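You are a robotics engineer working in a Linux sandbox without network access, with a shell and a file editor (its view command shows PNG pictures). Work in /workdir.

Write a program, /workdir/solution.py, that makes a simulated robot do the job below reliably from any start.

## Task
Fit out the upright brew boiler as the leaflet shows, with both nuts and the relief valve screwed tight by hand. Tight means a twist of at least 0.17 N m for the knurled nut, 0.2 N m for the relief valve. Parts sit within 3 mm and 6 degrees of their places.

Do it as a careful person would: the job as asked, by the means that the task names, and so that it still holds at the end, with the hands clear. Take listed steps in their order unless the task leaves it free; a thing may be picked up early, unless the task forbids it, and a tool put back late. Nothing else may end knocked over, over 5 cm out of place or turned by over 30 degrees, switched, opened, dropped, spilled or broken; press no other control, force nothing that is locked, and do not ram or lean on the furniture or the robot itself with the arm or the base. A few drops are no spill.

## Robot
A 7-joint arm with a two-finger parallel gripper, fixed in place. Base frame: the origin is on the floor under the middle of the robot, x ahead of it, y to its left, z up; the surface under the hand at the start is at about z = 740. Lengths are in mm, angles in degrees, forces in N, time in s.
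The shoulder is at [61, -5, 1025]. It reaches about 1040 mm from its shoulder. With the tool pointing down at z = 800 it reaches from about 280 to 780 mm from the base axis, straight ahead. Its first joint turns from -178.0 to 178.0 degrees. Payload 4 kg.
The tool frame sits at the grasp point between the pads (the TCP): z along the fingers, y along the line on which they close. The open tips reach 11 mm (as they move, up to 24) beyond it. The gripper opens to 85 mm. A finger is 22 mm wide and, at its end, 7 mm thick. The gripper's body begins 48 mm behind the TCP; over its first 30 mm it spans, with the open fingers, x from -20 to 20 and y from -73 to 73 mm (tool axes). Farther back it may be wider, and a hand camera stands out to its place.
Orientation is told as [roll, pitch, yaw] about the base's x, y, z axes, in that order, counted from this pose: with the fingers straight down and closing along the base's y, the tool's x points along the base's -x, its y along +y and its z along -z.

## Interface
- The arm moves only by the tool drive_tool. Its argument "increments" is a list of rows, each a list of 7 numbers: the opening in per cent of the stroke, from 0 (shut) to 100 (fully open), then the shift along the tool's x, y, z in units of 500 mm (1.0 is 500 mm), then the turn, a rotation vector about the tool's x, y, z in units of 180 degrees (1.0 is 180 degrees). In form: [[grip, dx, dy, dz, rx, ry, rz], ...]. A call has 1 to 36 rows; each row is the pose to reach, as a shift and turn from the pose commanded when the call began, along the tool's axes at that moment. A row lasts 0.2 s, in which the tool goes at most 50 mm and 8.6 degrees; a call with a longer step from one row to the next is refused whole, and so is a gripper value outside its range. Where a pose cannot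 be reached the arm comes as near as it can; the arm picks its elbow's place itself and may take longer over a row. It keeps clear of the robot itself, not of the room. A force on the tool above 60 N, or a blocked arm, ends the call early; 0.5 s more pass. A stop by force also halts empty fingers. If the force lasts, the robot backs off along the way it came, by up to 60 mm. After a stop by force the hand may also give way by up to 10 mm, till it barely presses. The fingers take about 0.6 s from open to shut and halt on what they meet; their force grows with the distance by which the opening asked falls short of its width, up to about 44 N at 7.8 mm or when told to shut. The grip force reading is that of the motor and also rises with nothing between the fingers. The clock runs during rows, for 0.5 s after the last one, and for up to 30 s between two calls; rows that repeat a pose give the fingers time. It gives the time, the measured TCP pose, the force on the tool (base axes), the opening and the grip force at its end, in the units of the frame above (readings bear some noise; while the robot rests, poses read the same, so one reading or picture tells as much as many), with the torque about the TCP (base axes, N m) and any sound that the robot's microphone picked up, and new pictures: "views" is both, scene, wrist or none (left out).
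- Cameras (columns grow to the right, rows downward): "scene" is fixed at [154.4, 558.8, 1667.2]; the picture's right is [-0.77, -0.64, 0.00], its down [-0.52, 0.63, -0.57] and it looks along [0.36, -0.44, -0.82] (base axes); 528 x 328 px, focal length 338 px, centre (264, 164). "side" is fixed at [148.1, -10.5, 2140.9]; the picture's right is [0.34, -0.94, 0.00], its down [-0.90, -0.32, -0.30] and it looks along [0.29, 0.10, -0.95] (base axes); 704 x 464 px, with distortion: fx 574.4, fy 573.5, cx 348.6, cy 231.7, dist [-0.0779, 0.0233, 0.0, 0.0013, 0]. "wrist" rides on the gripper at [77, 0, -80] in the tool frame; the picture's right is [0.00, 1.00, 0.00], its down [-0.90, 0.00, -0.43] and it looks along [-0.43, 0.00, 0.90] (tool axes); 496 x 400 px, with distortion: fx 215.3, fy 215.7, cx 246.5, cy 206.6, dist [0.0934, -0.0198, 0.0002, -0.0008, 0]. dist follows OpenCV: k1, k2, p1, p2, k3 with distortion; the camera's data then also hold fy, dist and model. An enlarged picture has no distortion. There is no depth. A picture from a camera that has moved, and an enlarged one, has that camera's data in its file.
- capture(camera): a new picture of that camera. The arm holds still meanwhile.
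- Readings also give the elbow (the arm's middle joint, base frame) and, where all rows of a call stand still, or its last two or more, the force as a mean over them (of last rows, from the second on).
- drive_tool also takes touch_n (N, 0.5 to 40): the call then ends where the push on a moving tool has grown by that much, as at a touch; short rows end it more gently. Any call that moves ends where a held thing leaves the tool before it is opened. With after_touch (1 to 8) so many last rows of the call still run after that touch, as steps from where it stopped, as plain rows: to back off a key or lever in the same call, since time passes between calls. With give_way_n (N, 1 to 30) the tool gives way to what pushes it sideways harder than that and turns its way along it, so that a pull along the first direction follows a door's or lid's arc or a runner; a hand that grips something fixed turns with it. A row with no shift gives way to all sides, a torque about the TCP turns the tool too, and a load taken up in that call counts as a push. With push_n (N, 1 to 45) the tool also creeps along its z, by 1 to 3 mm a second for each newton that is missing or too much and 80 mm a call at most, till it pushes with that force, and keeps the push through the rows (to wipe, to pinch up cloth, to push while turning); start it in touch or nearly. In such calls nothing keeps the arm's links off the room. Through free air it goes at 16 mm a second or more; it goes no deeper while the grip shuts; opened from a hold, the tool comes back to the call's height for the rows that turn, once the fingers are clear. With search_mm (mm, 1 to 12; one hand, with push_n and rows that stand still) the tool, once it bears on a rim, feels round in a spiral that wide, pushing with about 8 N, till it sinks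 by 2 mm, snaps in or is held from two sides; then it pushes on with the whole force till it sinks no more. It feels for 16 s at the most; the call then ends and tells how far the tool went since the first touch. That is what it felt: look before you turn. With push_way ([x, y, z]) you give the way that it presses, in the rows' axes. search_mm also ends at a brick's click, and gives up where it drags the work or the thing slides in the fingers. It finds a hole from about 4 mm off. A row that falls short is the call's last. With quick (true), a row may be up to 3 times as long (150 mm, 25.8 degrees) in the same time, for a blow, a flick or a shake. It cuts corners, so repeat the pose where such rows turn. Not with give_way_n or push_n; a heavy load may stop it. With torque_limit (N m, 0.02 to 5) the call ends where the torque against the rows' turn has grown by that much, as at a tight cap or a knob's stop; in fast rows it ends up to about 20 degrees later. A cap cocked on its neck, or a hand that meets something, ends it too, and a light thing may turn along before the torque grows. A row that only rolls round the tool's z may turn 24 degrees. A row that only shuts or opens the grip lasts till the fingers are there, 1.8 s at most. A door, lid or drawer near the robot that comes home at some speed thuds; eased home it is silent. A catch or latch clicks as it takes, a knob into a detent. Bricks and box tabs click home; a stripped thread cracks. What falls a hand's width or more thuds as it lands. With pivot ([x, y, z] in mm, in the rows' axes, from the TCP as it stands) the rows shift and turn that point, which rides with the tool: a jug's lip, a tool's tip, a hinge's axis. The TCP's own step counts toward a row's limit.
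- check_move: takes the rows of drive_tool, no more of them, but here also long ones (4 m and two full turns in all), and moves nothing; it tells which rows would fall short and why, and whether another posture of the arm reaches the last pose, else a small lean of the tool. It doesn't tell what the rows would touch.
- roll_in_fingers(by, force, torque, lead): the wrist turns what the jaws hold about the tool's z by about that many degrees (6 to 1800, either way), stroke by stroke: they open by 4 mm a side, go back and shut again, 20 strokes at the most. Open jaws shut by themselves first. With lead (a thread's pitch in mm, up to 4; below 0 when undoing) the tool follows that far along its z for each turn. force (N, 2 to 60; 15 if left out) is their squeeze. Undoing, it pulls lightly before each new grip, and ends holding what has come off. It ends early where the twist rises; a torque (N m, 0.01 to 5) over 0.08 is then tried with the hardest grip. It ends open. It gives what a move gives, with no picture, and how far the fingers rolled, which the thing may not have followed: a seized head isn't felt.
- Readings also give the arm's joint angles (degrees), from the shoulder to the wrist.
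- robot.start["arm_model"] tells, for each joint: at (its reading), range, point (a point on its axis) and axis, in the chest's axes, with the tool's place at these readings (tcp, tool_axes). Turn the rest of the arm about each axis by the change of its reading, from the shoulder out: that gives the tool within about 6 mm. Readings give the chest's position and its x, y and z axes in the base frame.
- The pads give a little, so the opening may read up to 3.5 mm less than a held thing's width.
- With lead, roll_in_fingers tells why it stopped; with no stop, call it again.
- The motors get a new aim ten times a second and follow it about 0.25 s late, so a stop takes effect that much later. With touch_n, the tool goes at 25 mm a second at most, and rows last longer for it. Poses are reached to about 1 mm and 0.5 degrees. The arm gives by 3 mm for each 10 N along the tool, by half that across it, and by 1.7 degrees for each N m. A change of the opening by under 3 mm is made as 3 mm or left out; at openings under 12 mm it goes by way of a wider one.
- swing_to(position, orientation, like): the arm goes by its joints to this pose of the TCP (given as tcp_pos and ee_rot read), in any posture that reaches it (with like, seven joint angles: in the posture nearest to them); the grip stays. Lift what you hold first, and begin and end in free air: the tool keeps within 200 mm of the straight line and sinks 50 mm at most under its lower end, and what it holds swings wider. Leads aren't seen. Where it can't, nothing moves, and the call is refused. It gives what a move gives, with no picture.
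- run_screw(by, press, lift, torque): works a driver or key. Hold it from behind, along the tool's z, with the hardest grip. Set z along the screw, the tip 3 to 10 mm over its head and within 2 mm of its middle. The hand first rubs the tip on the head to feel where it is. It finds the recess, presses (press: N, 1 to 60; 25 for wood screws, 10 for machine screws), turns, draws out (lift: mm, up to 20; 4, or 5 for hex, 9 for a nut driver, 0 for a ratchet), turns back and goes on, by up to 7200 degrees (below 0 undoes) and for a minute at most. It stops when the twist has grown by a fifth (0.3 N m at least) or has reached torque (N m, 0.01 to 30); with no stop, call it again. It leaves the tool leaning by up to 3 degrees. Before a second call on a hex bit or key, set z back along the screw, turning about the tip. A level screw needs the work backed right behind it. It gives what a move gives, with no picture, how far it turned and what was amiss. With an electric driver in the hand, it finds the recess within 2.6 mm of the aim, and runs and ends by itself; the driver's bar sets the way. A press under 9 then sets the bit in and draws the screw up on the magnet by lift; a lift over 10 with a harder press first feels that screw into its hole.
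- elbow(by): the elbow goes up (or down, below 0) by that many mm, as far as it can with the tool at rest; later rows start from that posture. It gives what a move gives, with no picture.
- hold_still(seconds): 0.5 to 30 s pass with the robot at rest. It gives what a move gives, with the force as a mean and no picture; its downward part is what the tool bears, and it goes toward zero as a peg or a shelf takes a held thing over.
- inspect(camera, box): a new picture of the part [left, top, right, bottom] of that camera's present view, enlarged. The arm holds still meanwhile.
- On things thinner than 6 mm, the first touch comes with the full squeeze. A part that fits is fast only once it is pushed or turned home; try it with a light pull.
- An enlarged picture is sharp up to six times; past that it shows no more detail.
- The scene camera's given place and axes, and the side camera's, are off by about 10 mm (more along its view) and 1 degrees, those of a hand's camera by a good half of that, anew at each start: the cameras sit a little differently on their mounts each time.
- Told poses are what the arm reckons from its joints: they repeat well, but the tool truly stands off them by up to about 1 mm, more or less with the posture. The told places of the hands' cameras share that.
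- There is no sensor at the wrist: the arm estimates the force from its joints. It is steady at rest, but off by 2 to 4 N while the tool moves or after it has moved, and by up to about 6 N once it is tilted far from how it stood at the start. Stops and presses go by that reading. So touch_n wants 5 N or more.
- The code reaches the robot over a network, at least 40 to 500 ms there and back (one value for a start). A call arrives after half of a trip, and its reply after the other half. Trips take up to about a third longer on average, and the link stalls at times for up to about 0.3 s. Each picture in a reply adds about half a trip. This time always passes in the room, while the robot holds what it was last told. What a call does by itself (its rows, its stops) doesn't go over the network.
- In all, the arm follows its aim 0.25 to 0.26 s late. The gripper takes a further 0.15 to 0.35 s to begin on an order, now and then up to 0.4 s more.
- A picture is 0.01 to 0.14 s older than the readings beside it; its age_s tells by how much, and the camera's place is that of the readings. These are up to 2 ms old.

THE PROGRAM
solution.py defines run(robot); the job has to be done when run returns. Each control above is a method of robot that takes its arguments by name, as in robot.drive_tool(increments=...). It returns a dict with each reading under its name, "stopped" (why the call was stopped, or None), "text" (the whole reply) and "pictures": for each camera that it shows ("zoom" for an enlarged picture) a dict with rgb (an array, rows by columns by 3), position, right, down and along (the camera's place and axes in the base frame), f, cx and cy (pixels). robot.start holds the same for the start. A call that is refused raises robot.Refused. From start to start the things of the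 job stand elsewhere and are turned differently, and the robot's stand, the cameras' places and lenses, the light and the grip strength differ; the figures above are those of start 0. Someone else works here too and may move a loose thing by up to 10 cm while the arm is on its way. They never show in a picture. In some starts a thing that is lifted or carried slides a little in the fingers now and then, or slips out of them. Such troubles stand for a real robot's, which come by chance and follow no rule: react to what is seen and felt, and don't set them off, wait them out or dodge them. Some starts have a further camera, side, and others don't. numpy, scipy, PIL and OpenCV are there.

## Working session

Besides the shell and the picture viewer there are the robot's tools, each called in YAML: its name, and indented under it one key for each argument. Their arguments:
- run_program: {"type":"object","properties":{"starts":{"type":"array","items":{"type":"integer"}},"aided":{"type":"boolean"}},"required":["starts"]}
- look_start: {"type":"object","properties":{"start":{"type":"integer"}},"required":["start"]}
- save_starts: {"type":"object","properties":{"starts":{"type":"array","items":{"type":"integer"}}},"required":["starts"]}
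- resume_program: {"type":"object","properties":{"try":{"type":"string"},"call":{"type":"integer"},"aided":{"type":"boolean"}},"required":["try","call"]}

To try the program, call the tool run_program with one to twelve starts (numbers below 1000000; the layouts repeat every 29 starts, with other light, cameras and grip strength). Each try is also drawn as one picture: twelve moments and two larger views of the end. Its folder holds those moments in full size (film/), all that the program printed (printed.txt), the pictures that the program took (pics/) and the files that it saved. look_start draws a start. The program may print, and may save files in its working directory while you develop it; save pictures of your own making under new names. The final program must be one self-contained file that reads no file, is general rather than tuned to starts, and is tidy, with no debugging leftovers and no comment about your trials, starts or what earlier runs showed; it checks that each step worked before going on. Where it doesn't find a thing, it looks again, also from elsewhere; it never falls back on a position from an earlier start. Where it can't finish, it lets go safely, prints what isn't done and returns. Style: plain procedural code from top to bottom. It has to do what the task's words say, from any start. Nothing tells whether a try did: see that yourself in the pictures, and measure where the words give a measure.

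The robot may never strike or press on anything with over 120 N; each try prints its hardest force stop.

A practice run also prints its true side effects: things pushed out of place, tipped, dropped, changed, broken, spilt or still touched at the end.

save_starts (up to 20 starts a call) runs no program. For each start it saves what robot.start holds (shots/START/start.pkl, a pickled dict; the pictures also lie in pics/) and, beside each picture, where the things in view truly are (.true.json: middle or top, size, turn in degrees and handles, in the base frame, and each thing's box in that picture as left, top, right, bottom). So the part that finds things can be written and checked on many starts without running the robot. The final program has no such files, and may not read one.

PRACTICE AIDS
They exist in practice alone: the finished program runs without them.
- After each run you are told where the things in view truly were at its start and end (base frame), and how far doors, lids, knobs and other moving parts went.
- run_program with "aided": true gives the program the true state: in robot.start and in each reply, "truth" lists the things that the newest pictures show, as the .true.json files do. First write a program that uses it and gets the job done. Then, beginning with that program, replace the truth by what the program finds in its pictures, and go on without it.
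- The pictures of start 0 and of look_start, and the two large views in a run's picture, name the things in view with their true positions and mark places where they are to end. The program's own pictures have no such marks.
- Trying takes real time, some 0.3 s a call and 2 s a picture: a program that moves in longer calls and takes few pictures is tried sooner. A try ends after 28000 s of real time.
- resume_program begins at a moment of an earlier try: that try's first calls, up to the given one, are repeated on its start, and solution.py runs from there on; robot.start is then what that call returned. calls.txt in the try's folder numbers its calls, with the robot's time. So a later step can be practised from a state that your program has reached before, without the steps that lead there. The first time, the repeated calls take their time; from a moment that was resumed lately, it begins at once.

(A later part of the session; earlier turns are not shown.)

```bash
cd /workdir; grep -n "" runs/010_start5/log.txt | sed -n '190,330p' | grep -E "torque_limit|g=33.0 .*n=1 |n=1 g=33|n=1 g=0" | cut -c1-230 | head -70
```

```text
191: 226.1 #132     . drive n=1 g=0.0  -> [664.5, 115.0, 902.6] [-0.3, 0.3, -28.1] gap 24.8 F [0.1, 1.4, 1.1] T [-0.27, -0.14, 0.0] q [-11  63 -67  56  55  88 113]  
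192: 227.5 #133     . drive n=12 g=0.0 {'torque_limit': 0.3} -> [664.4, 115.3, 901.4] [0.1, -0.1, 49.6] gap 24.8 F [0.7, 1.6, -0.7] T [-0.32, 0.02, 0.1] q [  35   59   65   60  -51   86 -114]  
193: 234.4 #134     . drive n=1 g=33.0  -> [664.4, 115.3, 901.5] [0.1, -0.1, 49.6] gap 33.6 F [1.6, 1.3, 0.2] T [-0.37, 0.16, 0.1] q [  35   59   65   60  -51   86 -114]  
199: 244.6 #140     . drive n=1 g=0.0  -> [663.9, 115.5, 903.1] [-0.1, 0.2, -28.1] gap 24.4 F [0.2, 0.2, 0.5] T [-0.02, 0.02, 0.09] q [-10  60 -59  57  48  84 116]  
200: 245.8 #141     . drive n=12 g=0.0 {'torque_limit': 0.3} -> [663.9, 115.1, 902.3] [0.0, 0.0, 49.9] gap 24.4 F [0.5, -1.1, 2.7] T [0.02, 0.03, 0.08] q [  34   58   61   60  -48   85 -115]  
201: 250.7 #142     . drive n=1 g=33.0  -> [663.9, 115.1, 902.4] [0.0, 0.0, 49.9] gap 33.2 F [0.7, -0.1, 2.2] T [-0.01, 0.06, 0.06] q [  34   58   61   60  -48   85 -115]  
207: 261.2 #148     . drive n=1 g=0.0  -> [664.4, 115.1, 903.6] [0.0, -0.3, -28.2] gap 24.8 F [0.2, -0.9, 1.1] T [-0.05, 0.02, 0.11] q [-10  60 -59  58  48  84 116]  
208: 262.6 #149     . drive n=12 g=0.0 {'torque_limit': 0.3} -> [664.1, 115.6, 902.9] [-0.1, 0.0, 49.7] gap 24.8 F [-0.6, -0.4, 2.2] T [-0.15, -0.2, -0.01] q [  34   58   61   60  -48   85 -115]  
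209: 267.5 #150     . drive n=1 g=33.0  -> [664.1, 115.5, 903.0] [-0.1, 0.0, 49.8] gap 33.6 F [-1.3, 0.2, 2.2] T [-0.14, -0.25, -0.01] q [  34   58   61   60  -48   85 -115]  
215: 277.6 #156     . drive n=1 g=0.0  -> [663.9, 115.6, 903.6] [0.0, 0.1, -28.4] gap 24.8 F [-0.3, 0.5, 1.2] T [-0.18, 0.01, 0.1] q [-10  60 -58  57  48  84 116]  
216: 278.8 #157     . drive n=12 g=0.0 {'torque_limit': 0.3} -> [663.9, 115.0, 902.7] [0.1, 0.2, 49.3] gap 24.8 F [1.7, -2.8, 1.3] T [-0.01, 0.14, 0.08] q [  34   58   61   60  -48   85 -115]  
217: 283.7 #158     . drive n=1 g=33.0  -> [664.1, 116.1, 902.6] [0.1, 0.2, 49.8] gap 33.6 F [0.3, 0.0, 1.2] T [0.02, -0.05, 0.0] q [  34   58   61   60  -48   85 -115]  
222: 292.9 #163     . drive n=1 g=0.0  -> [663.9, 115.5, 903.0] [0.1, 0.0, -27.9] gap 23.9 F [-2.0, 0.7, 2.5] T [-0.17, -0.29, 0.12] q [-10  60 -59  57  48  84 116]  
223: 294.1 #164     . drive n=12 g=0.0 {'torque_limit': 0.3} -> [663.9, 115.0, 902.5] [0.0, 0.0, 49.9] gap 23.9 F [0.9, -2.3, 1.8] T [-0.08, 0.09, 0.06] q [  34   58   61   60  -48   85 -115]  
224: 299.0 #165     . drive n=1 g=33.0  -> [663.3, 116.5, 902.4] [0.2, -0.1, 50.0] gap 33.2 F [0.4, 0.6, 1.2] T [-0.08, -0.01, 0.04] q [  34   58   61   60  -48   85 -115]  
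230: 309.1 #171     . drive n=1 g=0.0  -> [663.5, 116.0, 902.5] [-0.3, -0.1, -28.6] gap 24.8 F [-0.2, -0.4, -0.4] T [0.01, -0.13, 0.14] q [-10  60 -58  57  48  84 115]  
231: 310.4 #172     . drive n=12 g=0.0 {'torque_limit': 0.3} -> [664.6, 115.7, 902.6] [-0.1, 0.0, 49.9] gap 24.8 F [0.9, 0.2, 2.4] T [-0.05, -0.18, 0.07] q [  34   58   61   60  -48   85 -115]  
232: 315.9 #173     . drive n=1 g=33.0  -> [664.2, 115.7, 902.1] [-0.1, 0.0, 49.4] gap 33.6 F [-0.2, 0.0, 1.7] T [-0.01, -0.12, 0.13] q [  34   58   61   60  -48   85 -115]  
238: 326.1 #179     . drive n=1 g=0.0  -> [663.7, 115.9, 902.7] [-0.1, -0.1, -27.9] gap 24.4 F [-1.8, -2.3, 1.8] T [0.14, -0.28, 0.0] q [-11  61 -63  57  52  86 114]  
239: 327.3 #180     . drive n=12 g=0.0 {'torque_limit': 0.3} -> [664.0, 115.8, 902.2] [0.1, 0.2, -56.9] gap 24.4 F [0.3, 0.8, 1.2] T [-0.16, 0.06, -0.04] q [ -6  55 -43  58  35  79  93] stopped in row 2: the torque grew by the amo
240: 328.7 #181     . drive n=1 g=33.0  -> [664.0, 115.8, 902.3] [0.1, 0.2, -56.9] gap 33.2 F [0.7, 0.4, 1.1] T [-0.18, 0.07, 0.0] q [ -6  55 -43  58  35  79  93]  
246: 335.1 #187     . drive n=1 g=0.0  -> [664.3, 115.1, 903.4] [0.3, 0.2, -28.4] gap 24.4 F [1.3, 0.4, 0.7] T [-0.09, 0.18, -0.01] q [-11  62 -64  57  52  86 114]  
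247: 336.1 #188     . drive n=12 g=0.0 {'torque_limit': 0.3} -> [664.0, 115.3, 902.9] [0.0, 0.2, -57.9] gap 24.4 F [-1.3, 0.3, 1.6] T [-0.09, -0.15, 0.04] q [ -6  55 -44  58  35  79  92] stopped in row 2: the torque grew by the am
248: 337.5 #189     . drive n=1 g=33.0  -> [664.0, 115.3, 903.0] [0.0, 0.2, -57.9] gap 33.2 F [-0.6, 0.0, 1.4] T [-0.08, -0.14, 0.04] q [ -6  55 -44  58  35  79  92]  
254: 344.1 #195     . drive n=1 g=0.0  -> [664.1, 115.5, 903.7] [0.1, 0.3, -28.2] gap 24.4 F [-1.6, 0.0, 1.2] T [-0.34, -0.05, 0.13] q [-11  62 -64  57  52  86 114]  
255: 345.4 #196     . drive n=12 g=0.0 {'torque_limit': 0.3} -> [664.2, 115.5, 902.9] [-0.1, -0.1, -148.6] gap 24.4 F [-1.6, -1.4, 0.4] T [-0.09, -0.31, 0.15] q [ 17  49  14  59 -11  74  27] stopped in row 6: the torque grew by th
256: 349.2 #197     . drive n=1 g=33.0  -> [664.2, 115.6, 902.9] [-0.1, -0.1, -148.6] gap 33.6 F [-0.9, -0.8, 0.4] T [0.01, -0.3, 0.13] q [ 17  49  14  59 -11  74  27]  
262: 356.9 #203     . drive n=1 g=0.0  -> [664.8, 115.3, 902.6] [-0.2, -0.4, -28.3] gap 24.4 F [-1.4, 0.6, 2.9] T [-0.3, -0.24, 0.08] q [-12  64 -69  57  57  88 112]  
263: 358.3 #204     . drive n=12 g=0.0 {'torque_limit': 0.3} -> [663.9, 115.9, 902.0] [-0.1, -0.2, -58.6] gap 24.4 F [-0.3, -1.0, 1.3] T [0.11, -0.1, 0.05] q [ -8  57 -49  58  40  80  89] stopped in row 2: the torque grew by the a
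264: 359.8 #205     . drive n=1 g=33.0  -> [664.0, 115.9, 902.1] [-0.1, -0.2, -58.7] gap 33.2 F [0.6, -1.2, 1.3] T [0.14, -0.07, 0.03] q [ -8  57 -49  58  40  80  89]  
270: 365.9 #211     . drive n=1 g=0.0  -> [663.6, 115.4, 903.5] [0.4, 0.0, -28.0] gap 24.4 F [1.0, 1.1, 0.6] T [-0.19, 0.1, 0.03] q [-13  64 -70  58  57  88 112]  
271: 367.1 #212     . drive n=12 g=0.0 {'torque_limit': 0.3} -> [663.9, 115.5, 902.9] [0.2, 0.2, -59.5] gap 24.4 F [1.7, 0.9, 0.5] T [-0.12, 0.06, 0.11] q [ -8  56 -49  58  39  80  88] stopped in row 2: the torque grew by the amou
272: 368.6 #213     . drive n=1 g=33.0  -> [663.9, 115.5, 902.9] [0.2, 0.2, -59.4] gap 33.2 F [1.2, 0.4, 0.4] T [-0.13, 0.07, 0.13] q [ -8  56 -49  58  39  80  88]  
275: 372.0 #216     . drive n=1 g=0.0  -> [663.9, 115.5, 903.0] [-0.1, 0.0, -28.2] gap 24.4 F [1.2, -0.9, 1.0] T [0.05, 0.12, 0.14] q [-12  64 -69  57  57  88 112]  
276: 373.2 #217     . drive n=12 g=0.0 {'torque_limit': 0.3} -> [664.0, 115.4, 902.1] [0.1, -0.3, -146.5] gap 24.4 F [-1.0, 0.3, 1.1] T [-0.14, -0.23, 0.09] q [16 49 12 59 -9 74 28] stopped in row 6: the torque grew by the amount 
277: 377.1 #218     . drive n=1 g=33.0  -> [664.0, 115.4, 902.1] [0.1, -0.3, -146.5] gap 33.6 F [-1.1, 0.2, 1.2] T [-0.12, -0.19, 0.11] q [16 49 12 59 -9 74 28]  
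283: 384.4 #224     . drive n=1 g=0.0  -> [664.3, 115.5, 903.4] [0.3, 0.1, -28.3] gap 24.4 F [1.0, 0.0, 1.3] T [0.0, 0.04, 0.13] q [-13  64 -71  57  58  89 112]  
284: 385.6 #225     . drive n=12 g=0.0 {'torque_limit': 0.3} -> [664.2, 115.7, 903.2] [0.1, -0.1, 50.2] gap 24.8 F [2.5, 0.5, 2.1] T [-0.24, 0.26, 0.1] q [  35   58   63   60  -50   86 -114]  
285: 393.7 #226     . drive n=1 g=33.0  -> [664.2, 115.7, 903.2] [0.1, -0.1, 49.9] gap 33.6 F [2.1, 1.0, 2.1] T [-0.39, 0.24, 0.05] q [  35   58   63   60  -50   86 -114]  
288: 400.6 #229     . drive n=1 g=0.0  -> [664.0, 115.4, 903.6] [0.1, 0.1, -28.2] gap 24.4 F [0.5, -0.3, 0.3] T [-0.12, 0.14, 0.06] q [-11  61 -62  57  51  85 115]  
289: 401.8 #230     . drive n=12 g=0.0 {'torque_limit': 0.3} -> [664.0, 115.5, 902.6] [0.0, 0.2, -59.3] gap 24.4 F [-0.7, 1.6, 1.3] T [-0.16, -0.15, 0.14] q [ -5  54 -41  58  32  78  92] stopped in row 2: the torque grew by the am
290: 403.3 #231     . drive n=1 g=33.0  -> [663.9, 115.5, 902.6] [0.0, 0.2, -59.3] gap 33.2 F [-0.4, 1.3, 1.2] T [-0.13, -0.15, 0.17] q [ -5  54 -41  58  33  78  92]  
295: 408.7 #236     . drive n=1 g=0.0  -> [663.8, 115.8, 902.9] [-0.2, -0.3, -28.2] gap 24.4 F [0.0, 0.0, -1.3] T [0.07, -0.23, 0.17] q [-11  61 -62  58  51  85 114]  
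296: 409.9 #237     . drive n=12 g=0.0 {'torque_limit': 0.3} -> [664.2, 115.8, 902.7] [-0.3, 0.0, 49.8] gap 24.8 F [1.4, 2.0, 3.4] T [-0.37, 0.28, 0.19] q [  35   58   62   60  -48   85 -114]  
297: 418.2 #238     . drive n=1 g=33.0  -> [663.9, 115.8, 902.0] [-0.3, 0.0, 49.8] gap 33.6 F [1.2, 2.2, 1.1] T [-0.4, 0.24, 0.09] q [  35   58   62   61  -48   85 -114]  
300: 425.3 #241     . drive n=1 g=0.0  -> [663.9, 115.6, 903.1] [-0.2, 0.0, -28.4] gap 24.4 F [1.1, -0.2, 1.8] T [-0.12, 0.05, 0.28] q [-10  60 -58  57  48  84 116]  
301: 426.5 #242     . drive n=12 g=0.0 {'torque_limit': 0.3} -> [663.9, 115.1, 902.7] [0.1, 0.1, 49.7] gap 24.8 F [-0.1, -2.3, 1.7] T [0.09, 0.07, 0.2] q [  35   58   63   60  -50   86 -114]  
302: 431.4 #243     . drive n=1 g=33.0  -> [663.7, 115.5, 901.8] [0.1, 0.1, 49.7] gap 33.6 F [1.9, -0.2, 0.6] T [-0.09, 0.25, 0.12] q [  35   58   63   60  -50   86 -114]  
307: 440.6 #248     . drive n=1 g=0.0  -> [663.8, 115.7, 903.0] [-0.2, 0.2, -28.2] gap 24.4 F [0.9, -0.6, 0.3] T [0.07, -0.23, 0.13] q [-12  63 -68  57  56  88 113]  
308: 441.8 #249     . drive n=12 g=0.0 {'torque_limit': 0.3} -> [663.9, 115.5, 903.0] [0.1, 0.1, 151.5] gap 24.4 F [-1.5, 0.1, 1.4] T [0.07, -0.16, 0.08] q [ 22  50  27  60 -21  75 -27] stopped in row 8: the torque grew by the amo
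309: 447.9 #250     . drive n=1 g=33.0  -> [665.0, 115.1, 902.9] [0.1, 0.1, 151.5] gap 33.6 F [-0.4, -0.3, 0.2] T [-0.02, 0.01, 0.06] q [ 22  50  27  59 -21  75 -27]  
```

```bash
cd /workdir; grep -A1 -E "torque_limit" runs/010_start1/log.txt | grep -v "^--" | cut -c1-230 | sed -n '14,50p'; for s in 1 2 17; do grep -E "locate|held moved|fit [a-z]" runs/010_start$s/log.txt | sed -n '8,30p' | cut -c1-200; echo; done
```

```text
 272.3 #159     . drive n=1 g=33.0  -> [620.6, 191.7, 903.1] [-0.1, -0.4, 58.1] gap 33.2 F [-1.2, 0.7, 0.4] T [-0.14, -0.23, 0.15] q [  46   57   67   67  -52   84 -110]  
 283.1 #166     . drive n=12 g=0.0 {'torque_limit': 0.3} -> [622.0, 190.9, 903.3] [-0.3, -0.1, 152.1] gap 24.4 F [-1.3, 0.3, 0.3] T [0.26, -0.18, -0.15] q [ 31  46  26  66 -20  72 -34] stopped in row 9: the torque grew by the amou
 286.6 #167     . drive n=1 g=33.0  -> [622.1, 190.9, 903.2] [-0.3, -0.1, 152.2] gap 33.2 F [-0.3, 0.3, 0.1] T [0.05, -0.08, -0.02] q [ 31  46  26  66 -20  72 -34]  
 296.1 #174     . drive n=12 g=0.0 {'torque_limit': 0.3} -> [620.9, 191.3, 903.7] [-0.1, 0.2, -43.7] gap 24.4 F [-0.7, -2.0, 1.1] T [0.32, -0.12, -0.16] q [ -2  54 -48  64  38  78  95] stopped in row 2: the torque grew by the amou
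 297.3 #175     . drive n=1 g=33.0  -> [620.9, 191.3, 903.7] [0.0, 0.2, -43.1] gap 33.2 F [0.2, -1.8, 0.4] T [0.23, 0.02, 0.12] q [ -2  54 -48  64  38  78  95]  
 300.5 #178     . drive n=12 g=0.0 {'torque_limit': 0.3} -> [620.7, 191.5, 903.8] [0.0, 0.1, -23.2] gap 24.8 F [-0.2, 2.8, 0.0] T [-0.31, -0.19, -0.05] q [ -6  59 -63  64  50  83 109] stopped in row 1: the torque grew by the amoun
 301.3 #179     . drive n=1 g=33.0  -> [620.6, 191.5, 903.7] [0.0, 0.2, -22.7] gap 33.5 F [-0.2, 1.9, 0.0] T [-0.25, -0.11, 0.04] q [ -6  59 -63  64  50  83 109]  
 308.3 #186     . drive n=12 g=0.0 {'torque_limit': 0.3} -> [621.3, 191.4, 904.1] [-0.2, 0.2, -44.5] gap 24.0 F [-1.5, -0.7, 0.6] T [0.11, -0.13, -0.22] q [ -1  53 -47  64  37  77  94] stopped in row 2: the torque grew by the amou
 309.4 #187     . drive n=1 g=33.0  -> [621.3, 191.5, 904.1] [-0.2, 0.2, -44.0] gap 33.2 F [-0.9, -0.9, 0.7] T [0.2, -0.11, 0.08] q [ -1  54 -48  64  37  78  95]  
 316.9 #194     . drive n=12 g=0.0 {'torque_limit': 0.3} -> [620.3, 191.5, 903.5] [0.1, -0.2, -22.4] gap 24.8 F [1.7, 1.3, 1.5] T [0.06, -0.06, -0.01] q [ -3  54 -51  64  40  78 114] stopped in row 1: the torque grew by the amount
 317.7 #195     . drive n=1 g=33.0  -> [620.3, 191.3, 903.4] [0.1, -0.1, -22.4] gap 33.5 F [0.4, -0.7, 1.7] T [0.15, -0.02, 0.01] q [ -3  54 -51  64  40  78 114]  
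 322.5 #200     . drive n=12 g=0.0 {'torque_limit': 0.3} -> [620.7, 191.7, 904.0] [-0.2, 0.3, -42.5] gap 24.4 F [-0.3, -1.2, 0.5] T [0.22, -0.08, -0.27] q [  3  50 -36  64  28  74 102] stopped in row 2: the torque grew by the amou
 323.6 #201     . drive n=1 g=33.0  -> [620.7, 191.6, 904.0] [-0.2, 0.3, -42.0] gap 33.2 F [-0.1, -1.9, 0.2] T [0.24, 0.01, -0.03] q [  3  50 -36  64  28  74 102]  
 328.7 #206     . drive n=12 g=0.0 {'torque_limit': 0.3} -> [620.9, 191.1, 903.8] [0.0, 0.0, -24.5] gap 24.8 F [-0.6, -1.7, 0.6] T [0.29, -0.15, -0.17] q [ -2  54 -49  64  39  78 113] stopped in row 2: the torque grew by the amoun
 329.6 #207     . drive n=1 g=33.0  -> [620.9, 191.1, 903.8] [0.0, 0.0, -24.4] gap 33.5 F [0.1, -1.8, 0.4] T [0.28, -0.07, 0.05] q [ -2  54 -50  64  39  78 113]  
 332.5 #210     . drive n=12 g=0.0 {'torque_limit': 0.3} -> [620.7, 191.5, 903.9] [0.1, 0.2, -40.7] gap 24.4 F [-3.5, -0.1, 1.0] T [-0.01, -0.47, -0.09] q [  2  50 -36  64  28  74 103] stopped in row 2: the torque grew by the amou
 333.6 #211     . drive n=1 g=33.0  -> [620.8, 191.2, 903.7] [0.0, 0.1, -40.4] gap 33.2 F [-3.1, -0.7, 1.1] T [0.08, -0.49, 0.12] q [  2  50 -36  64  28  74 104]  
 340.5 #218     . drive n=12 g=0.0 {'torque_limit': 0.3} -> [621.4, 191.0, 904.4] [0.1, 0.0, -23.0] gap 24.8 F [-2.2, 0.0, 2.4] T [0.17, -0.48, -0.21] q [ -2  54 -50  64  40  78 114] stopped in row 2: the torque grew by the amount
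 341.4 #219     . drive n=1 g=33.0  -> [621.3, 191.0, 904.3] [0.1, 0.0, -22.5] gap 33.5 F [-2.3, -0.6, 1.6] T [0.06, -0.42, -0.03] q [ -2  54 -50  64  40  78 115]  
 348.3 #226     . drive n=12 g=0.0 {'torque_limit': 0.3} -> [621.5, 190.7, 904.4] [0.0, 0.1, -29.6] gap 24.4 F [-0.9, -0.2, 0.3] T [-0.01, -0.19, 0.06] q [  0  52 -44  64  35  76 111] stopped in row 2: the torque grew by the amoun
 349.2 #227     . drive n=1 g=33.0  -> [621.5, 190.6, 904.4] [0.0, 0.1, -29.6] gap 33.2 F [-0.5, -0.2, -0.3] T [0.09, -0.16, 0.15] q [  0  52 -44  64  35  76 111]  
 353.1 #231     . drive n=12 g=0.0 {'torque_limit': 0.3} -> [621.2, 190.9, 903.8] [0.0, 0.2, -39.2] gap 24.4 F [1.0, 0.2, 2.7] T [-0.01, 0.08, 0.02] q [  4  49 -33  64  25  73 106] stopped in row 2: the torque grew by the amount a
 354.1 #232     . drive n=1 g=33.0  -> [622.1, 190.2, 903.6] [0.0, 0.2, -38.6] gap 33.2 F [-0.7, 0.2, 2.4] T [0.06, -0.19, 0.16] q [  4  50 -33  64  26  73 107]  
 360.9 #239     . drive n=12 g=0.0 {'torque_limit': 0.3} -> [621.0, 191.0, 904.2] [0.0, 0.2, -25.0] gap 24.4 F [0.5, -0.7, 3.3] T [0.46, -0.13, -0.15] q [  0  52 -43  64  34  76 116] stopped in row 2: the torque grew by the amount
 361.8 #240     . drive n=1 g=33.0  -> [620.9, 191.0, 904.1] [0.0, 0.3, -25.0] gap 33.2 F [0.1, -1.1, 2.9] T [0.24, 0.01, -0.06] q [  0  52 -44  64  34  76 116]  
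 368.5 #247     . drive n=12 g=0.0 {'torque_limit': 0.3} -> [621.7, 190.5, 904.5] [-0.1, 0.5, -41.5] gap 24.4 F [-0.9, 1.2, 0.6] T [-0.1, -0.23, -0.17] q [  5  49 -29  64  22  73 106] stopped in row 2: the torque grew by the amoun
 369.6 #248     . drive n=1 g=33.0  -> [621.7, 190.5, 904.4] [-0.1, 0.5, -40.9] gap 33.2 F [-1.1, 0.4, -0.2] T [-0.01, -0.22, 0.07] q [  5  49 -29  64  22  73 107]  
 376.7 #255     . drive n=12 g=0.0 {'torque_limit': 0.3} -> [621.1, 191.1, 904.3] [0.2, 0.4, -47.3] gap 24.4 F [0.6, 1.2, 1.3] T [-0.03, -0.32, -0.22] q [  6  48 -26  64  20  72 102] stopped in row 2: the torque grew by the amount
 378.0 #256     . drive n=1 g=33.0  -> [620.7, 191.2, 904.2] [0.2, 0.4, -46.7] gap 33.2 F [0.5, 0.5, 1.2] T [-0.06, -0.08, 0.01] q [  6  48 -26  64  20  72 102]  
 385.6 #263     . drive n=12 g=0.0 {'torque_limit': 0.3} -> [620.5, 191.3, 903.3] [-0.3, 0.3, -20.4] gap 24.0 F [-0.7, -1.2, 1.7] T [0.06, 0.08, -0.11] q [  4  50 -34  64  26  74 125] stopped in row 1: the torque grew by the amoun
 386.4 #264     . drive n=1 g=33.0  -> [621.2, 190.9, 903.4] [-0.3, 0.3, -20.3] gap 33.2 F [-0.4, -0.1, 0.9] T [0.02, 0.0, -0.04] q [  4  50 -34  64  26  74 125]  
 390.5 #268     . drive n=12 g=0.0 {'torque_limit': 0.3} -> [620.5, 191.2, 903.6] [0.0, 0.0, -22.9] gap 24.4 F [-2.5, -2.0, 2.7] T [0.22, -0.36, 0.01] q [  4  49 -32  64  24  73 123] stopped in row 2: the torque grew by the amount
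 391.3 #269     . drive n=1 g=33.0  -> [620.6, 191.2, 903.7] [0.0, 0.0, -22.8] gap 33.2 F [-2.9, -1.5, 2.7] T [0.24, -0.35, 0.03] q [  4  49 -32  64  24  73 123]  
 395.8 #273     . drive n=12 g=0.0 {'torque_limit': 0.3} -> [621.6, 190.8, 903.7] [0.1, 0.0, -22.2] gap 24.4 F [1.0, -0.9, 0.6] T [0.29, -0.16, -0.08] q [  5  49 -31  64  24  72 124] stopped in row 2: the torque grew by the amount
 396.6 #274     . drive n=1 g=33.0  -> [621.6, 190.8, 903.7] [0.1, 0.0, -22.1] gap 33.2 F [-0.1, -1.6, 0.5] T [0.32, -0.12, -0.03] q [  5  49 -31  64  24  72 124]  
 403.5 #281     . drive n=12 g=0.0 {'torque_limit': 0.3} -> [620.6, 191.2, 903.4] [-0.3, 0.2, -21.3] gap 24.0 F [-2.0, -2.1, 0.7] T [0.09, -0.18, 0.01] q [  5  49 -30  64  24  73 125] stopped in row 1: the torque grew by the amoun
 404.3 #282     . drive n=1 g=33.0  -> [621.3, 190.9, 903.2] [-0.3, 0.2, -20.9] gap 33.2 F [-0.7, 0.0, -0.2] T [-0.04, -0.11, 0.24] q [  5  49 -31  64  24  73 126]  
  74.8 #36     < locate gasket [629.  449.7 757.1] yaw 96.4 tilt 0.0 sure 0.80 truth [([629.0, 450.0, 757.0], -84.0, 0)] cpu 0.2
  89.9 #47       fit boiler [601.1 154.2 815.1] yaw -59.6 tilt 0.4 moved [ 0.1 -0.4  0. ] [ 0.  -0.  -0.1] support 0.94
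  89.9 #48     fit gasket [-0.1  0.  16.3] yaw -87.9 tilt 173.9 moved [ 0.1 -0.6 -1. ] [-0.1 -0.  -0.1] support 0.91
  89.9 #48     held moved [ 0.5 -0.2  1. ] [-0.   0.1  0.1] world [542.2 116.5 967.1] yaw 120.6 tilt 0.5 truth [([542.0, 117.0, 967.0], -59.0, 0)]
 104.2 #60     fit gasket [589.9 172.8 866.7] yaw 120.4 tilt 0.4 moved [-0.2  0.1 -0.2] [ 0.2 -0.1 -0. ] support 0.84
 108.6 #64     < locate heating element [ 722.3 -123.2  793.4] yaw 76.6 tilt 0.0 sure 0.69 truth [([723.0, -123.0, 790.0], -103.0, 0)] cpu 0.6
 123.7 #74       fit boiler [601.2 154.3 815.1] yaw -59.5 tilt 0.4 moved [-0.   0.1 -0. ] [-0.  0.  0.] support 0.86
 123.7 #75     fit heating element [ 0.4 -0.2 53.7] yaw 158.5 tilt 179.6 moved [ 0.2  0.1 -0.4] [0.  0.  0.6] support 0.73
 123.7 #75     held moved [-0.1 -0.2  0.4] [-0.   0.  -0.6] world [531.2 111.4 937.2] yaw 121.0 tilt 0.2 truth [([531.0, 111.0, 935.0], -59.0, 0)]
 140.1 #84     fit heating element [590.  173.4 836.2] yaw 121.0 tilt 0.7 moved [ 0.4 -0.3 -0.4] [-0.2 -0.3  0.5] support 0.91
 145.4 #88     < locate first nut [455.3 539.8 745.3] yaw -104.0 tilt 0.0 sure 0.63 truth [([456.0, 539.0, 746.0], 103.0, 0), ([500.0, 411.0, 754.0], -34.0, 0)] cpu 0.2
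 160.6 #99       fit boiler [601.3 154.2 815.1] yaw -59.6 tilt 0.4 moved [0.2 0.  0. ] [ 0. -0. -0.] support 0.90
 160.6 #100     fit first nut [ 0.2 -0.1 19.8] yaw 138.1 tilt 179.9 moved [-0.6  0.2 -0.2] [ 0. -0. -0.] support 0.49
 160.6 #100     held moved [ 0.6 -0.2  0.2] [-0. -0.  0.] world [581.2  75.  971.3] yaw -59.8 tilt 0.6 truth [([581.0, 75.0, 971.0], 147.0, 0), ([500.0, 411.0, 754.0], -34.0, 0)]
1983.4 #1865     < locate thermostat probe [638.2 -54.5 784.7] yaw -24.4 tilt 0.0 sure 0.58 truth [([638.0, -55.0, 787.0], -79.0, 0)] cpu 1.1
1983.4 #1865     < locate relief valve [446.9 -25.  751.4] yaw -155.4 tilt 91.1 sure 0.70 truth [([447.0, -25.0, 752.0], -95.0, 93)] cpu 4.1
1983.4 #1865     < locate first nut [499.6 410.7 752.3] yaw 7.6 tilt 0.0 sure 0.83 truth [([622.0, 191.0, 884.0], 138.0, 0), ([500.0, 411.0, 754.0], -34.0, 0)] cpu 0.4
1983.4 #1865     < locate copper washer [636.3 365.  753.9] yaw -1.2 tilt 0.0 sure 0.87 truth [([636.0, 365.0, 757.0], -84.0, 0)] cpu 0.7
5113.2 #4966     < locate thermostat probe [638.2 -54.5 784.6] yaw 35.9 tilt 0.0 sure 0.57 truth [([638.0, -55.0, 787.0], -79.0, 0)] cpu 1.3
5113.2 #4966     < locate relief valve [447.  -25.  751.3] yaw -155.0 tilt 90.9 sure 0.70 truth [([447.0, -25.0, 752.0], -95.0, 93)] cpu 4.6
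5113.2 #4966     < locate first nut [499.8 410.9 752.5] yaw 79.2 tilt 0.0 sure 0.82 truth [([622.0, 190.0, 884.0], 134.0, 0), ([500.0, 411.0, 754.0], -34.0, 0)] cpu 0.4
5113.2 #4966     < locate copper washer [635.1 365.4 756. ] yaw 10.5 tilt 0.0 sure 0.88 truth [([636.0, 365.0, 757.0], -84.0, 0)] cpu 0.6

  71.7 #36     < locate gasket [608.9 422.4 756.7] yaw 89.8 tilt 0.0 sure 0.80 truth [([609.0, 423.0, 757.0], -90.0, 0)] cpu 0.2
  83.7 #44       fit boiler [565.6 124.8 815.3] yaw 131.1 tilt 0.1 moved [ 0.1  0.2 -0. ] [ 0.  -0.   0.1] support 0.89
  83.7 #45     fit gasket [-0.   0.  16.9] yaw -174.1 tilt 179.8 moved [ 0.   0.3 -0. ] [0.  0.  0.1] support 0.84
  83.7 #45     held moved [-0.3 -0.   0. ] [-0.  -0.  -0.1] world [508.   71.4 985.4] yaw 131.1 tilt 0.2 truth [([508.0, 72.0, 986.0], -49.0, 0)]
  98.4 #57     fit gasket [580.  108.6 866.6] yaw 130.9 tilt 1.1 moved [ 0.5 -0.2 -0.4] [ 0.3 -1.  -0.2] support 0.85
 103.3 #61     < locate heating element [ 586.3 -252.8  793.2] yaw 119.3 tilt 0.0 sure 0.64 truth [([587.0, -252.0, 790.0], 119.0, 0)] cpu 0.6
 119.2 #72       fit boiler [565.7 124.8 815.3] yaw 131.0 tilt 0.1 moved [-0.1 -0.1  0. ] [-0.   0.  -0.1] support 0.82
 119.2 #73     fit heating element [ 0.1 -0.1 53.5] yaw 44.0 tilt 179.9 moved [-0.  -0.2 -0.7] [-0. -0. -0.] support 0.66
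 119.2 #73     held moved [0.1 0.1 0.7] [0. 0. 0.] world [506.3  72.  949. ] yaw 131.3 tilt 0.4 truth [([506.0, 72.0, 946.0], 131.0, 0)]
 138.0 #84     fit heating element [580.6 107.3 836.8] yaw 130.9 tilt 1.1 moved [-2.1  0.2  0.2] [-0.   1.2 -0.1] support 0.82
 142.9 #88     < locate first nut [391.  292.7 744.8] yaw -4.3 tilt 0.0 sure 0.63 truth [([391.0, 293.0, 746.0], -10.0, 0), ([541.0, 320.0, 754.0], -4.0, 0)] cpu 0.3
 158.9 #99       fit boiler [566.  124.8 815.3] yaw 131.0 tilt 0.1 moved [-0.2 -0.2  0. ] [-0.   0.  -0.1] support 0.86
 158.9 #100     fit first nut [-0.6  0.2 21.9] yaw -15.4 tilt 179.7 moved [ 0.1 -0.4 -0. ] [ 0. -0.  0.] support 0.57
 158.9 #100     held moved [-0.2  0.3  0. ] [ 0.  0. -0.] world [590.4 201.1 979.6] yaw -154.1 tilt 0.4 truth [([590.0, 201.0, 980.0], -159.0, 1), ([541.0, 320.0, 754.0], -4.0, 0)]
 707.8 #528     < locate thermostat probe [584.5 -92.6 784. ] yaw -14.7 tilt 0.0 sure 0.53 truth [([584.0, -92.0, 787.0], -75.0, 0)] cpu 1.1
 707.8 #528     < locate relief valve [331.7 -68.9 750.4] yaw -125.3 tilt 96.0 sure 0.65 truth [([332.0, -68.0, 752.0], -64.0, 93)] cpu 2.9
 707.8 #528     < locate first nut [541.6 319.2 751.7] yaw 4.5 tilt 0.0 sure 0.75 truth [([553.0, 85.0, 884.0], -170.0, 0), ([541.0, 320.0, 754.0], -4.0, 0)] cpu 0.5
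 707.8 #528     < locate copper washer [605.3 337.1 754.2] yaw 2.5 tilt 0.0 sure 0.86 truth [([605.0, 338.0, 757.0], -90.0, 0)] cpu 0.5
1245.4 #934     < locate thermostat probe [584.5 -92.5 783.8] yaw 41.0 tilt 0.0 sure 0.52 truth [([584.0, -92.0, 787.0], -75.0, 0)] cpu 1.3
1245.4 #934     < locate relief valve [332.  -68.9 750.5] yaw -125.2 tilt 95.5 sure 0.65 truth [([332.0, -68.0, 752.0], -64.0, 93)] cpu 3.4
1245.4 #934     < locate first nut [541.4 319.3 751.8] yaw 4.5 tilt 0.0 sure 0.78 truth [([553.0, 84.0, 884.0], -176.0, 0), ([541.0, 320.0, 754.0], -4.0, 0)] cpu 0.6
1245.4 #934     < locate copper washer [605.2 336.9 754.9] yaw 2.4 tilt 0.0 sure 0.89 truth [([605.0, 338.0, 757.0], -90.0, 0)] cpu 0.6

  85.7 #36     < locate gasket [647.9 353.8 757. ] yaw -96.1 tilt 0.0 sure 0.78 truth [([648.0, 354.0, 757.0], -96.0, 0)] cpu 0.2
 104.8 #47       fit boiler [616.5  63.3 815.2] yaw -102.5 tilt 0.2 moved [-0.2 -0.  -0. ] [ 0.  -0.  -0.1] support 0.88
 104.8 #48     fit gasket [ 0.3 -0.  16.1] yaw 163.2 tilt 179.8 moved [-0.1  0.2 -0.2] [-0.1 -0.   0.1] support 0.84
 104.8 #48     held moved [ 0.2 -0.1  0.2] [-0.  -0.1 -0.1] world [549.2  80.5 989.1] yaw -102.2 tilt 0.1 truth [([549.0, 80.0, 989.0], -102.0, 1)]
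 124.8 #60     fit gasket [621.3  84.5 866.7] yaw -102.7 tilt 4.6 moved [ 0.1  0.2 -0.2] [-0.7  4.4 -0.2] support 0.74
 131.4 #64     < locate heating element [417.7  -5.  793. ] yaw 117.4 tilt 0.0 sure 0.66 truth [([418.0, -5.0, 790.0], 118.0, 0)] cpu 0.6
 149.4 #75       fit boiler [616.4  63.1 815.2] yaw -102.4 tilt 0.2 moved [ 0.2 -0.   0. ] [-0.  0.  0.] support 0.77
 149.4 #76     fit heating element [-0.2  0.1 53.3] yaw -79.5 tilt 179.8 moved [0.2 0.3 0. ] [0.  0.  0.5] support 0.76
 149.4 #76     held moved [-0.2 -0.2 -0. ] [-0.  -0.  -0.5] world [547.9  81.2 962. ] yaw 77.8 tilt 0.3 truth [([548.0, 80.0, 959.0], 78.0, 0)]
 175.1 #89     fit heating element [621.3  84.4 836.5] yaw 77.4 tilt 1.0 moved [-0.3 -1.  -0.1] [-0.8  0.2 -0.1] support 0.87
 182.0 #93     < locate first nut [420.  244.3 745.3] yaw -159.3 tilt 0.0 sure 0.64 truth [([420.0, 244.0, 746.0], -101.0, 0), ([373.0, 142.0, 746.0], -13.0, 0)] cpu 0.2
 199.8 #104       fit boiler [616.3  62.9 815.2] yaw -102.4 tilt 0.2 moved [ 0.2 -0.1  0. ] [-0.  0.  0.] support 0.83
 199.8 #105     fit first nut [ 0.2 -0.3 19.7] yaw -25.5 tilt 179.6 moved [0.4 0.1 0. ] [-0. -0.  0.] support 0.50
 199.8 #105     held moved [-0.3  0.3 -0. ] [ 0. -0. -0.] world [567.8  11.8 984.8] yaw -102.5 tilt 0.3 truth [([568.0, 12.0, 986.0], -45.0, 0), ([373.0, 142.0, 746.0], -13.0, 0)]
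1786.7 #1202     < locate thermostat probe [ 628.4 -162.9  791.7] yaw 20.5 tilt 4.8 sure 0.47 truth [([627.0, -165.0, 787.0], -111.0, 0)] cpu 0.8
1786.7 #1202     < locate relief valve [ 368.4 -108.   751.2] yaw 102.8 tilt 92.2 sure 0.67 truth [([368.0, -107.0, 752.0], -138.0, 93)] cpu 2.7
1786.7 #1202     < locate first nut [373.3 142.1 745.1] yaw 7.3 tilt 0.0 sure 0.79 truth [([657.0, 76.0, 884.0], -58.0, 0), ([373.0, 142.0, 746.0], -13.0, 0)] cpu 0.6
1786.7 #1202     < locate copper washer [635.9 269.3 754.7] yaw -136.1 tilt 6.2 sure 0.81 truth [([636.0, 269.0, 757.0], -96.0, 0)] cpu 0.5
3776.7 #2609     < locate thermostat probe [ 627.5 -164.4  784.3] yaw 6.3 tilt 0.0 sure 0.51 truth [([627.0, -165.0, 787.0], -111.0, 0)] cpu 0.9
3776.7 #2609     < locate relief valve [ 368.6 -107.9  751.1] yaw 103.0 tilt 92.6 sure 0.66 truth [([368.0, -107.0, 752.0], -138.0, 93)] cpu 3.1
3776.7 #2609     < locate first nut [373.3 142.5 745. ] yaw 140.9 tilt 0.0 sure 0.78 truth [([658.0, 74.0, 884.0], -66.0, 0), ([373.0, 142.0, 746.0], -13.0, 0)] cpu 0.6
3776.7 #2609     < locate copper washer [635.9 269.4 755.4] yaw 2.1 tilt 0.0 sure 0.83 truth [([636.0, 269.0, 757.0], -96.0, 0)] cpu 0.8
```

```bash
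cd /workdir; grep -l "roll_in" runs/00*/calls.txt; for r in 004_start0 005_start7 006_start0 007_start0; do echo == $r; grep -n -i -E "roll|twist|stroke" runs/$r/printed.txt | cut -c1-330 | head -24; done
```

```text
runs/006_start0/calls.txt
runs/007_start0/calls.txt
== 004_start0
== 005_start7
== 006_start0
== 007_start0
```

```bash
cd /workdir; for r in 006_start0 007_start0; do echo == $r; grep -n -E "roll" runs/$r/calls.txt | cut -c1-250; tail -45 runs/$r/printed.txt | cut -c1-260; done; grep -n "roll_in" -B3 -A10 dev/e2.py dev/e3.py | cut -c1-220 | head -90
```

```text
== 006_start0
80:80 168.4 s roll_in_fingers
82:82 228.2 s roll_in_fingers
84:84 289.2 s roll_in_fingers
86:86 302.0 s roll_in_fingers
Traceback (most recent call last):
  File "solution.py", line 106, in run
    move(q-[0,0,10],R,step=2,touch_n=5); st('touch'); zoom('nut touch',q-[0,0,20],30); tr('knurled nut')
    ~~~~^^^^^^^^^^^^^^^^^^^^^^^^^^^^^^^
  File "solution.py", line 32, in move
    r=note(S.robot.drive_tool(increments=[[float(v) for v in q] for q in rows],**kw))
           ~~~~~~~~~~~~~~~~~~^^^^^^^^^^^^^^^^^^^^^^^^^^^^^^^^^^^^^^^^^^^^^^^^^^^^^^^
Refused: the rows must be a list of 1 to 36 entries
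== 007_start0
80:80 168.4 s roll_in_fingers
82:82 228.2 s roll_in_fingers
84:84 289.2 s roll_in_fingers
86:86 302.0 s roll_in_fingers
dev/e3.py-36-        exact(q+[0,0,8],R); zoom('nut over',q-[0,0,20],30); st('over')
dev/e3.py-37-        move(q-[0,0,10],R,step=2,touch_n=5); st('touch'); zoom('nut touch',q-[0,0,20],30); tr('knurled nut')
dev/e3.py-38-        for k in range(6):
dev/e3.py:39:            note(robot.roll_in_fingers(by=720,force=15,torque=.3,lead=1.0)); st('roll'); zoom('nut roll',q-[0,0,20],30); tr('knurled nut')
dev/e3.py-40-            if k==0: print(S.r['text'])
dev/e3.py-41-            if pose()[0][2]<q[2]-22 or 'twist' in S.r['text']: break
dev/e3.py-42-    save()
```

```bash
cd /workdir; ls runs/007_start0 runs/006_start0; sed -n '78,130p' runs/007_start0/calls.txt; for f in runs/006_start0/*.txt runs/007_start0/*.txt; do echo $f; grep -i -n -E "roll|twist" $f | cut -c1-400 | head; done; cat runs/007_start0/solution.py | tail -45 | cut -c1-220
```

```text
runs/006_start0:
calls.txt
film
film.png
log.txt
pics
printed.txt
solution.py

runs/007_start0:
calls.txt
film
film.png
log.txt
pics
printed.txt
shots.pkl
solution.py
78 119.2 s drive_tool
79 119.3 s inspect
80 168.4 s roll_in_fingers
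81 168.5 s inspect
82 228.2 s roll_in_fingers
83 228.4 s inspect
84 289.2 s roll_in_fingers
85 289.3 s inspect
86 302.0 s roll_in_fingers
87 302.1 s inspect
88 303.2 s drive_tool
89 306.6 s drive_tool
90 307.4 s drive_tool
91 310.7 s drive_tool
92 311.6 s drive_tool
93 313.2 s drive_tool
94 314.0 s drive_tool
95 314.8 s drive_tool
96 315.7 s drive_tool
97 316.5 s drive_tool
98 317.3 s drive_tool
99 318.1 s drive_tool
100 319.0 s drive_tool
101 320.4 s drive_tool
102 321.2 s drive_tool
103 322.5 s drive_tool
104 324.2 s drive_tool
105 326.3 s drive_tool
106 327.9 s drive_tool
107 330.2 s drive_tool
108 331.6 s drive_tool
109 333.7 s drive_tool
110 336.3 s drive_tool
111 337.4 s drive_tool
112 340.2 s drive_tool
113 341.6 s drive_tool
114 344.3 s drive_tool
115 345.5 s drive_tool
116 348.4 s drive_tool
117 349.8 s drive_tool
118 352.4 s drive_tool
119 353.7 s drive_tool
120 356.4 s drive_tool
121 357.8 s drive_tool
122 361.4 s drive_tool
123 362.6 s drive_tool
124 365.4 s drive_tool
125 366.4 s drive_tool
126 369.1 s drive_tool
127 370.1 s drive_tool
128 373.5 s drive_tool
129 375.7 s drive_tool
130 378.4 s drive_tool
runs/006_start0/calls.txt
80:80 168.4 s roll_in_fingers
82:82 228.2 s roll_in_fingers
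84:84 289.2 s roll_in_fingers
86:86 302.0 s roll_in_fingers
runs/006_start0/log.txt
25:roll 168.4 [554.7, 186.9, 908.9] [0.6, 0.0, 110.5] F [-0.9, 1.6, -1.4] T [-0.17, 0.02, 0.04] gap 37.6 0.0 None ['fingers rolled: 720.0', 'strokes: 5']
39:fingers rolled: 720.0
41:roll 228.2 [555.5, 187.0, 907.8] [1.5, -0.1, 110.1] F [-0.1, 1.2, -0.7] T [-0.2, 0.0, -0.07] gap 37.6 0.0 None ['fingers rolled: 720.0', 'strokes: 6']
43:roll 289.2 [554.6, 187.5, 906.7] [2.1, 0.4, 109.6] F [0.4, 1.2, 1.4] T [-0.16, 0.11, 0.01] gap 37.6 0.0 None ['fingers rolled: 720.0', 'strokes: 6']
45:roll 302.0 [554.5, 187.9, 907.0] [1.5, 0.9, 93.1] F [-0.2, 1.1, 0.8] T [-0.24, -0.06, -0.21] gap 37.2 0.1 the twist at the wrist rose to the torque asked for ['fingers rolled: 1.0', 'strokes: 2', 'stopped: the twist at the wrist rose to the torque asked for']
runs/006_start0/printed.txt
runs/007_start0/calls.txt
80:80 168.4 s roll_in_fingers
82:82 228.2 s roll_in_fingers
84:84 289.2 s roll_in_fingers
86:86 302.0 s roll_in_fingers
runs/007_start0/log.txt
runs/007_start0/printed.txt
    t=S.truth[name][-1] if name!='knurled nut' else None
    print('   truth',[(t['centre'],t['yaw'],t['tilt']) for t in S.last if t['name']==name])
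_note=note
def note(r):
    if r.get('truth'): S.last=r['truth']
    return _note(r)
def over(p,yaw,z=960,tilt=0):
    G=S.cmd.copy(); G[2,3]=z; line(G); line(at([p[0],p[1],z],yaw,tilt))
def grip(w): return drive([S.cmd],max(0,w/.85))
def screw(xy,z,yaws,w,name,pitch,tilt=0,n=14,lim=.3):
    for k in range(n):
        def P(y,z): return at([*xy,z-tip(w)+8],y,tilt)@frame((0,0,8-tip(w)))
        m=int(np.ceil(abs(yaws[1]-yaws[0])/(20 if tilt==0 else 8)))
        ys=np.linspace(yaws[0],yaws[1],m+1)
        y0=(S.r['ee_rot'][2]-yaws[1]+20)%360+yaws[1]-20
        back=np.linspace(y0,yaws[0],max(2,int(abs(y0-yaws[0])/(20 if tilt==0 else 8))+2))[1:]
        drive([P(y,z) for y in back]); grip(w-3)
        r=drive([P(y,z-pitch*(yaws[0]-y)/360) for y in ys[1:]],torque_limit=lim); err('stroke')
        z-=pitch*(yaws[0]-yaws[1])/360
        if r['stopped']: break
        grip(w+9)
    zoom(name,[*xy,z-15],30); tr(name)
    grip(w+9); err('open'); drive([P(y,z) for y in np.linspace(S.r['ee_rot'][2],S.r['ee_rot'][2]+30,5)[1:]]) if False else None
    for lim in (.5,.9):
        grip(0); err('hard'); C=S.cmd.copy(); c=frame([*xy,0])
        drive([c@frame(turn=(0,0,-3*i))@inv(c)@C for i in range(1,13)],torque_limit=lim); err('tight %.1f'%lim); zoom(name,[*xy,z-15],30); tr(name); grip(w+9); err('open'); line(C)
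def run(robot):
    setup(robot); S.cmd=tool(); S.grip=44
    B=np.array([587.64,161.75]); by=20.82
    def on(x,y,z): return np.r_[B+(rz(by)@[x,y,0])[:2],z]
    over([500,250],200); over([392.8,314],-60); grip(38); line(at([392.8,314,780],-60)); err('hover')
    for d in ([.5,0,0],[.5,0,0],[0,.5,0],[0,.5,0],[-1,-1,0],[0,0,-5],[0,0,-5]):
        line(frame(d)@S.cmd); err(str(d))
    line(S.cmd,hold=3); err('hold'); line(at([392.8,314,765.8],-60)); err('at'); grip(0); err('shut')
    q=on(-22,-36,893+2+tip(25)); over(q,by-90); line(at(q+[0,0,4],by-90)); err('over')
    line(at(q-[0,0,14],by-90),step=2,touch_n=5); err('touch')
    screw(q[:2],S.cmd[2,3],(-20,-190),25,'knurled nut',1.0)
    over([627.9,-14.4],-100); grip(26); line(at([627.9,-14.4,809+24],-100)); grip(0); err('probe')
    G=frame((0,0,70))@S.cmd; line(G,step=10); err('lift'); zoom('probe',G[:3,3]-[0,0,35],40); zoom('probe',G[:3,3]-[0,0,35],50,'scene')
    q=on(-22,0,878+49+8+24); over(q,by,980); line(at(q+[0,0,5],by)); err('over')
    line(at(q-[0,0,55],by),step=3,touch_n=6); err('touch'); zoom('probe in',q-[0,0,60],40); tr('thermostat probe')
    line(frame((0,0,-12))@S.cmd,step=1,touch_n=20); err('push'); zoom('probe in',q-[0,0,60],40); tr('thermostat probe')
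    grip(22); over([590.7,382.1],-77); grip(36); line(at([590.7,382.1,754.5+23.9],-77)); grip(21); err('washer')
    q=on(41,0,867+2.5+23.9-1.5); over(q,by); line(at(q+[0,0,20],by)); zoom('washer',q,30); line(at(q,by),step=2,touch_n=5); err('down'); grip(31); line(at(q+[0,0,50],by)); zoom('washer on',q-[0,0,20],30); tr('copper wash
    save()
```

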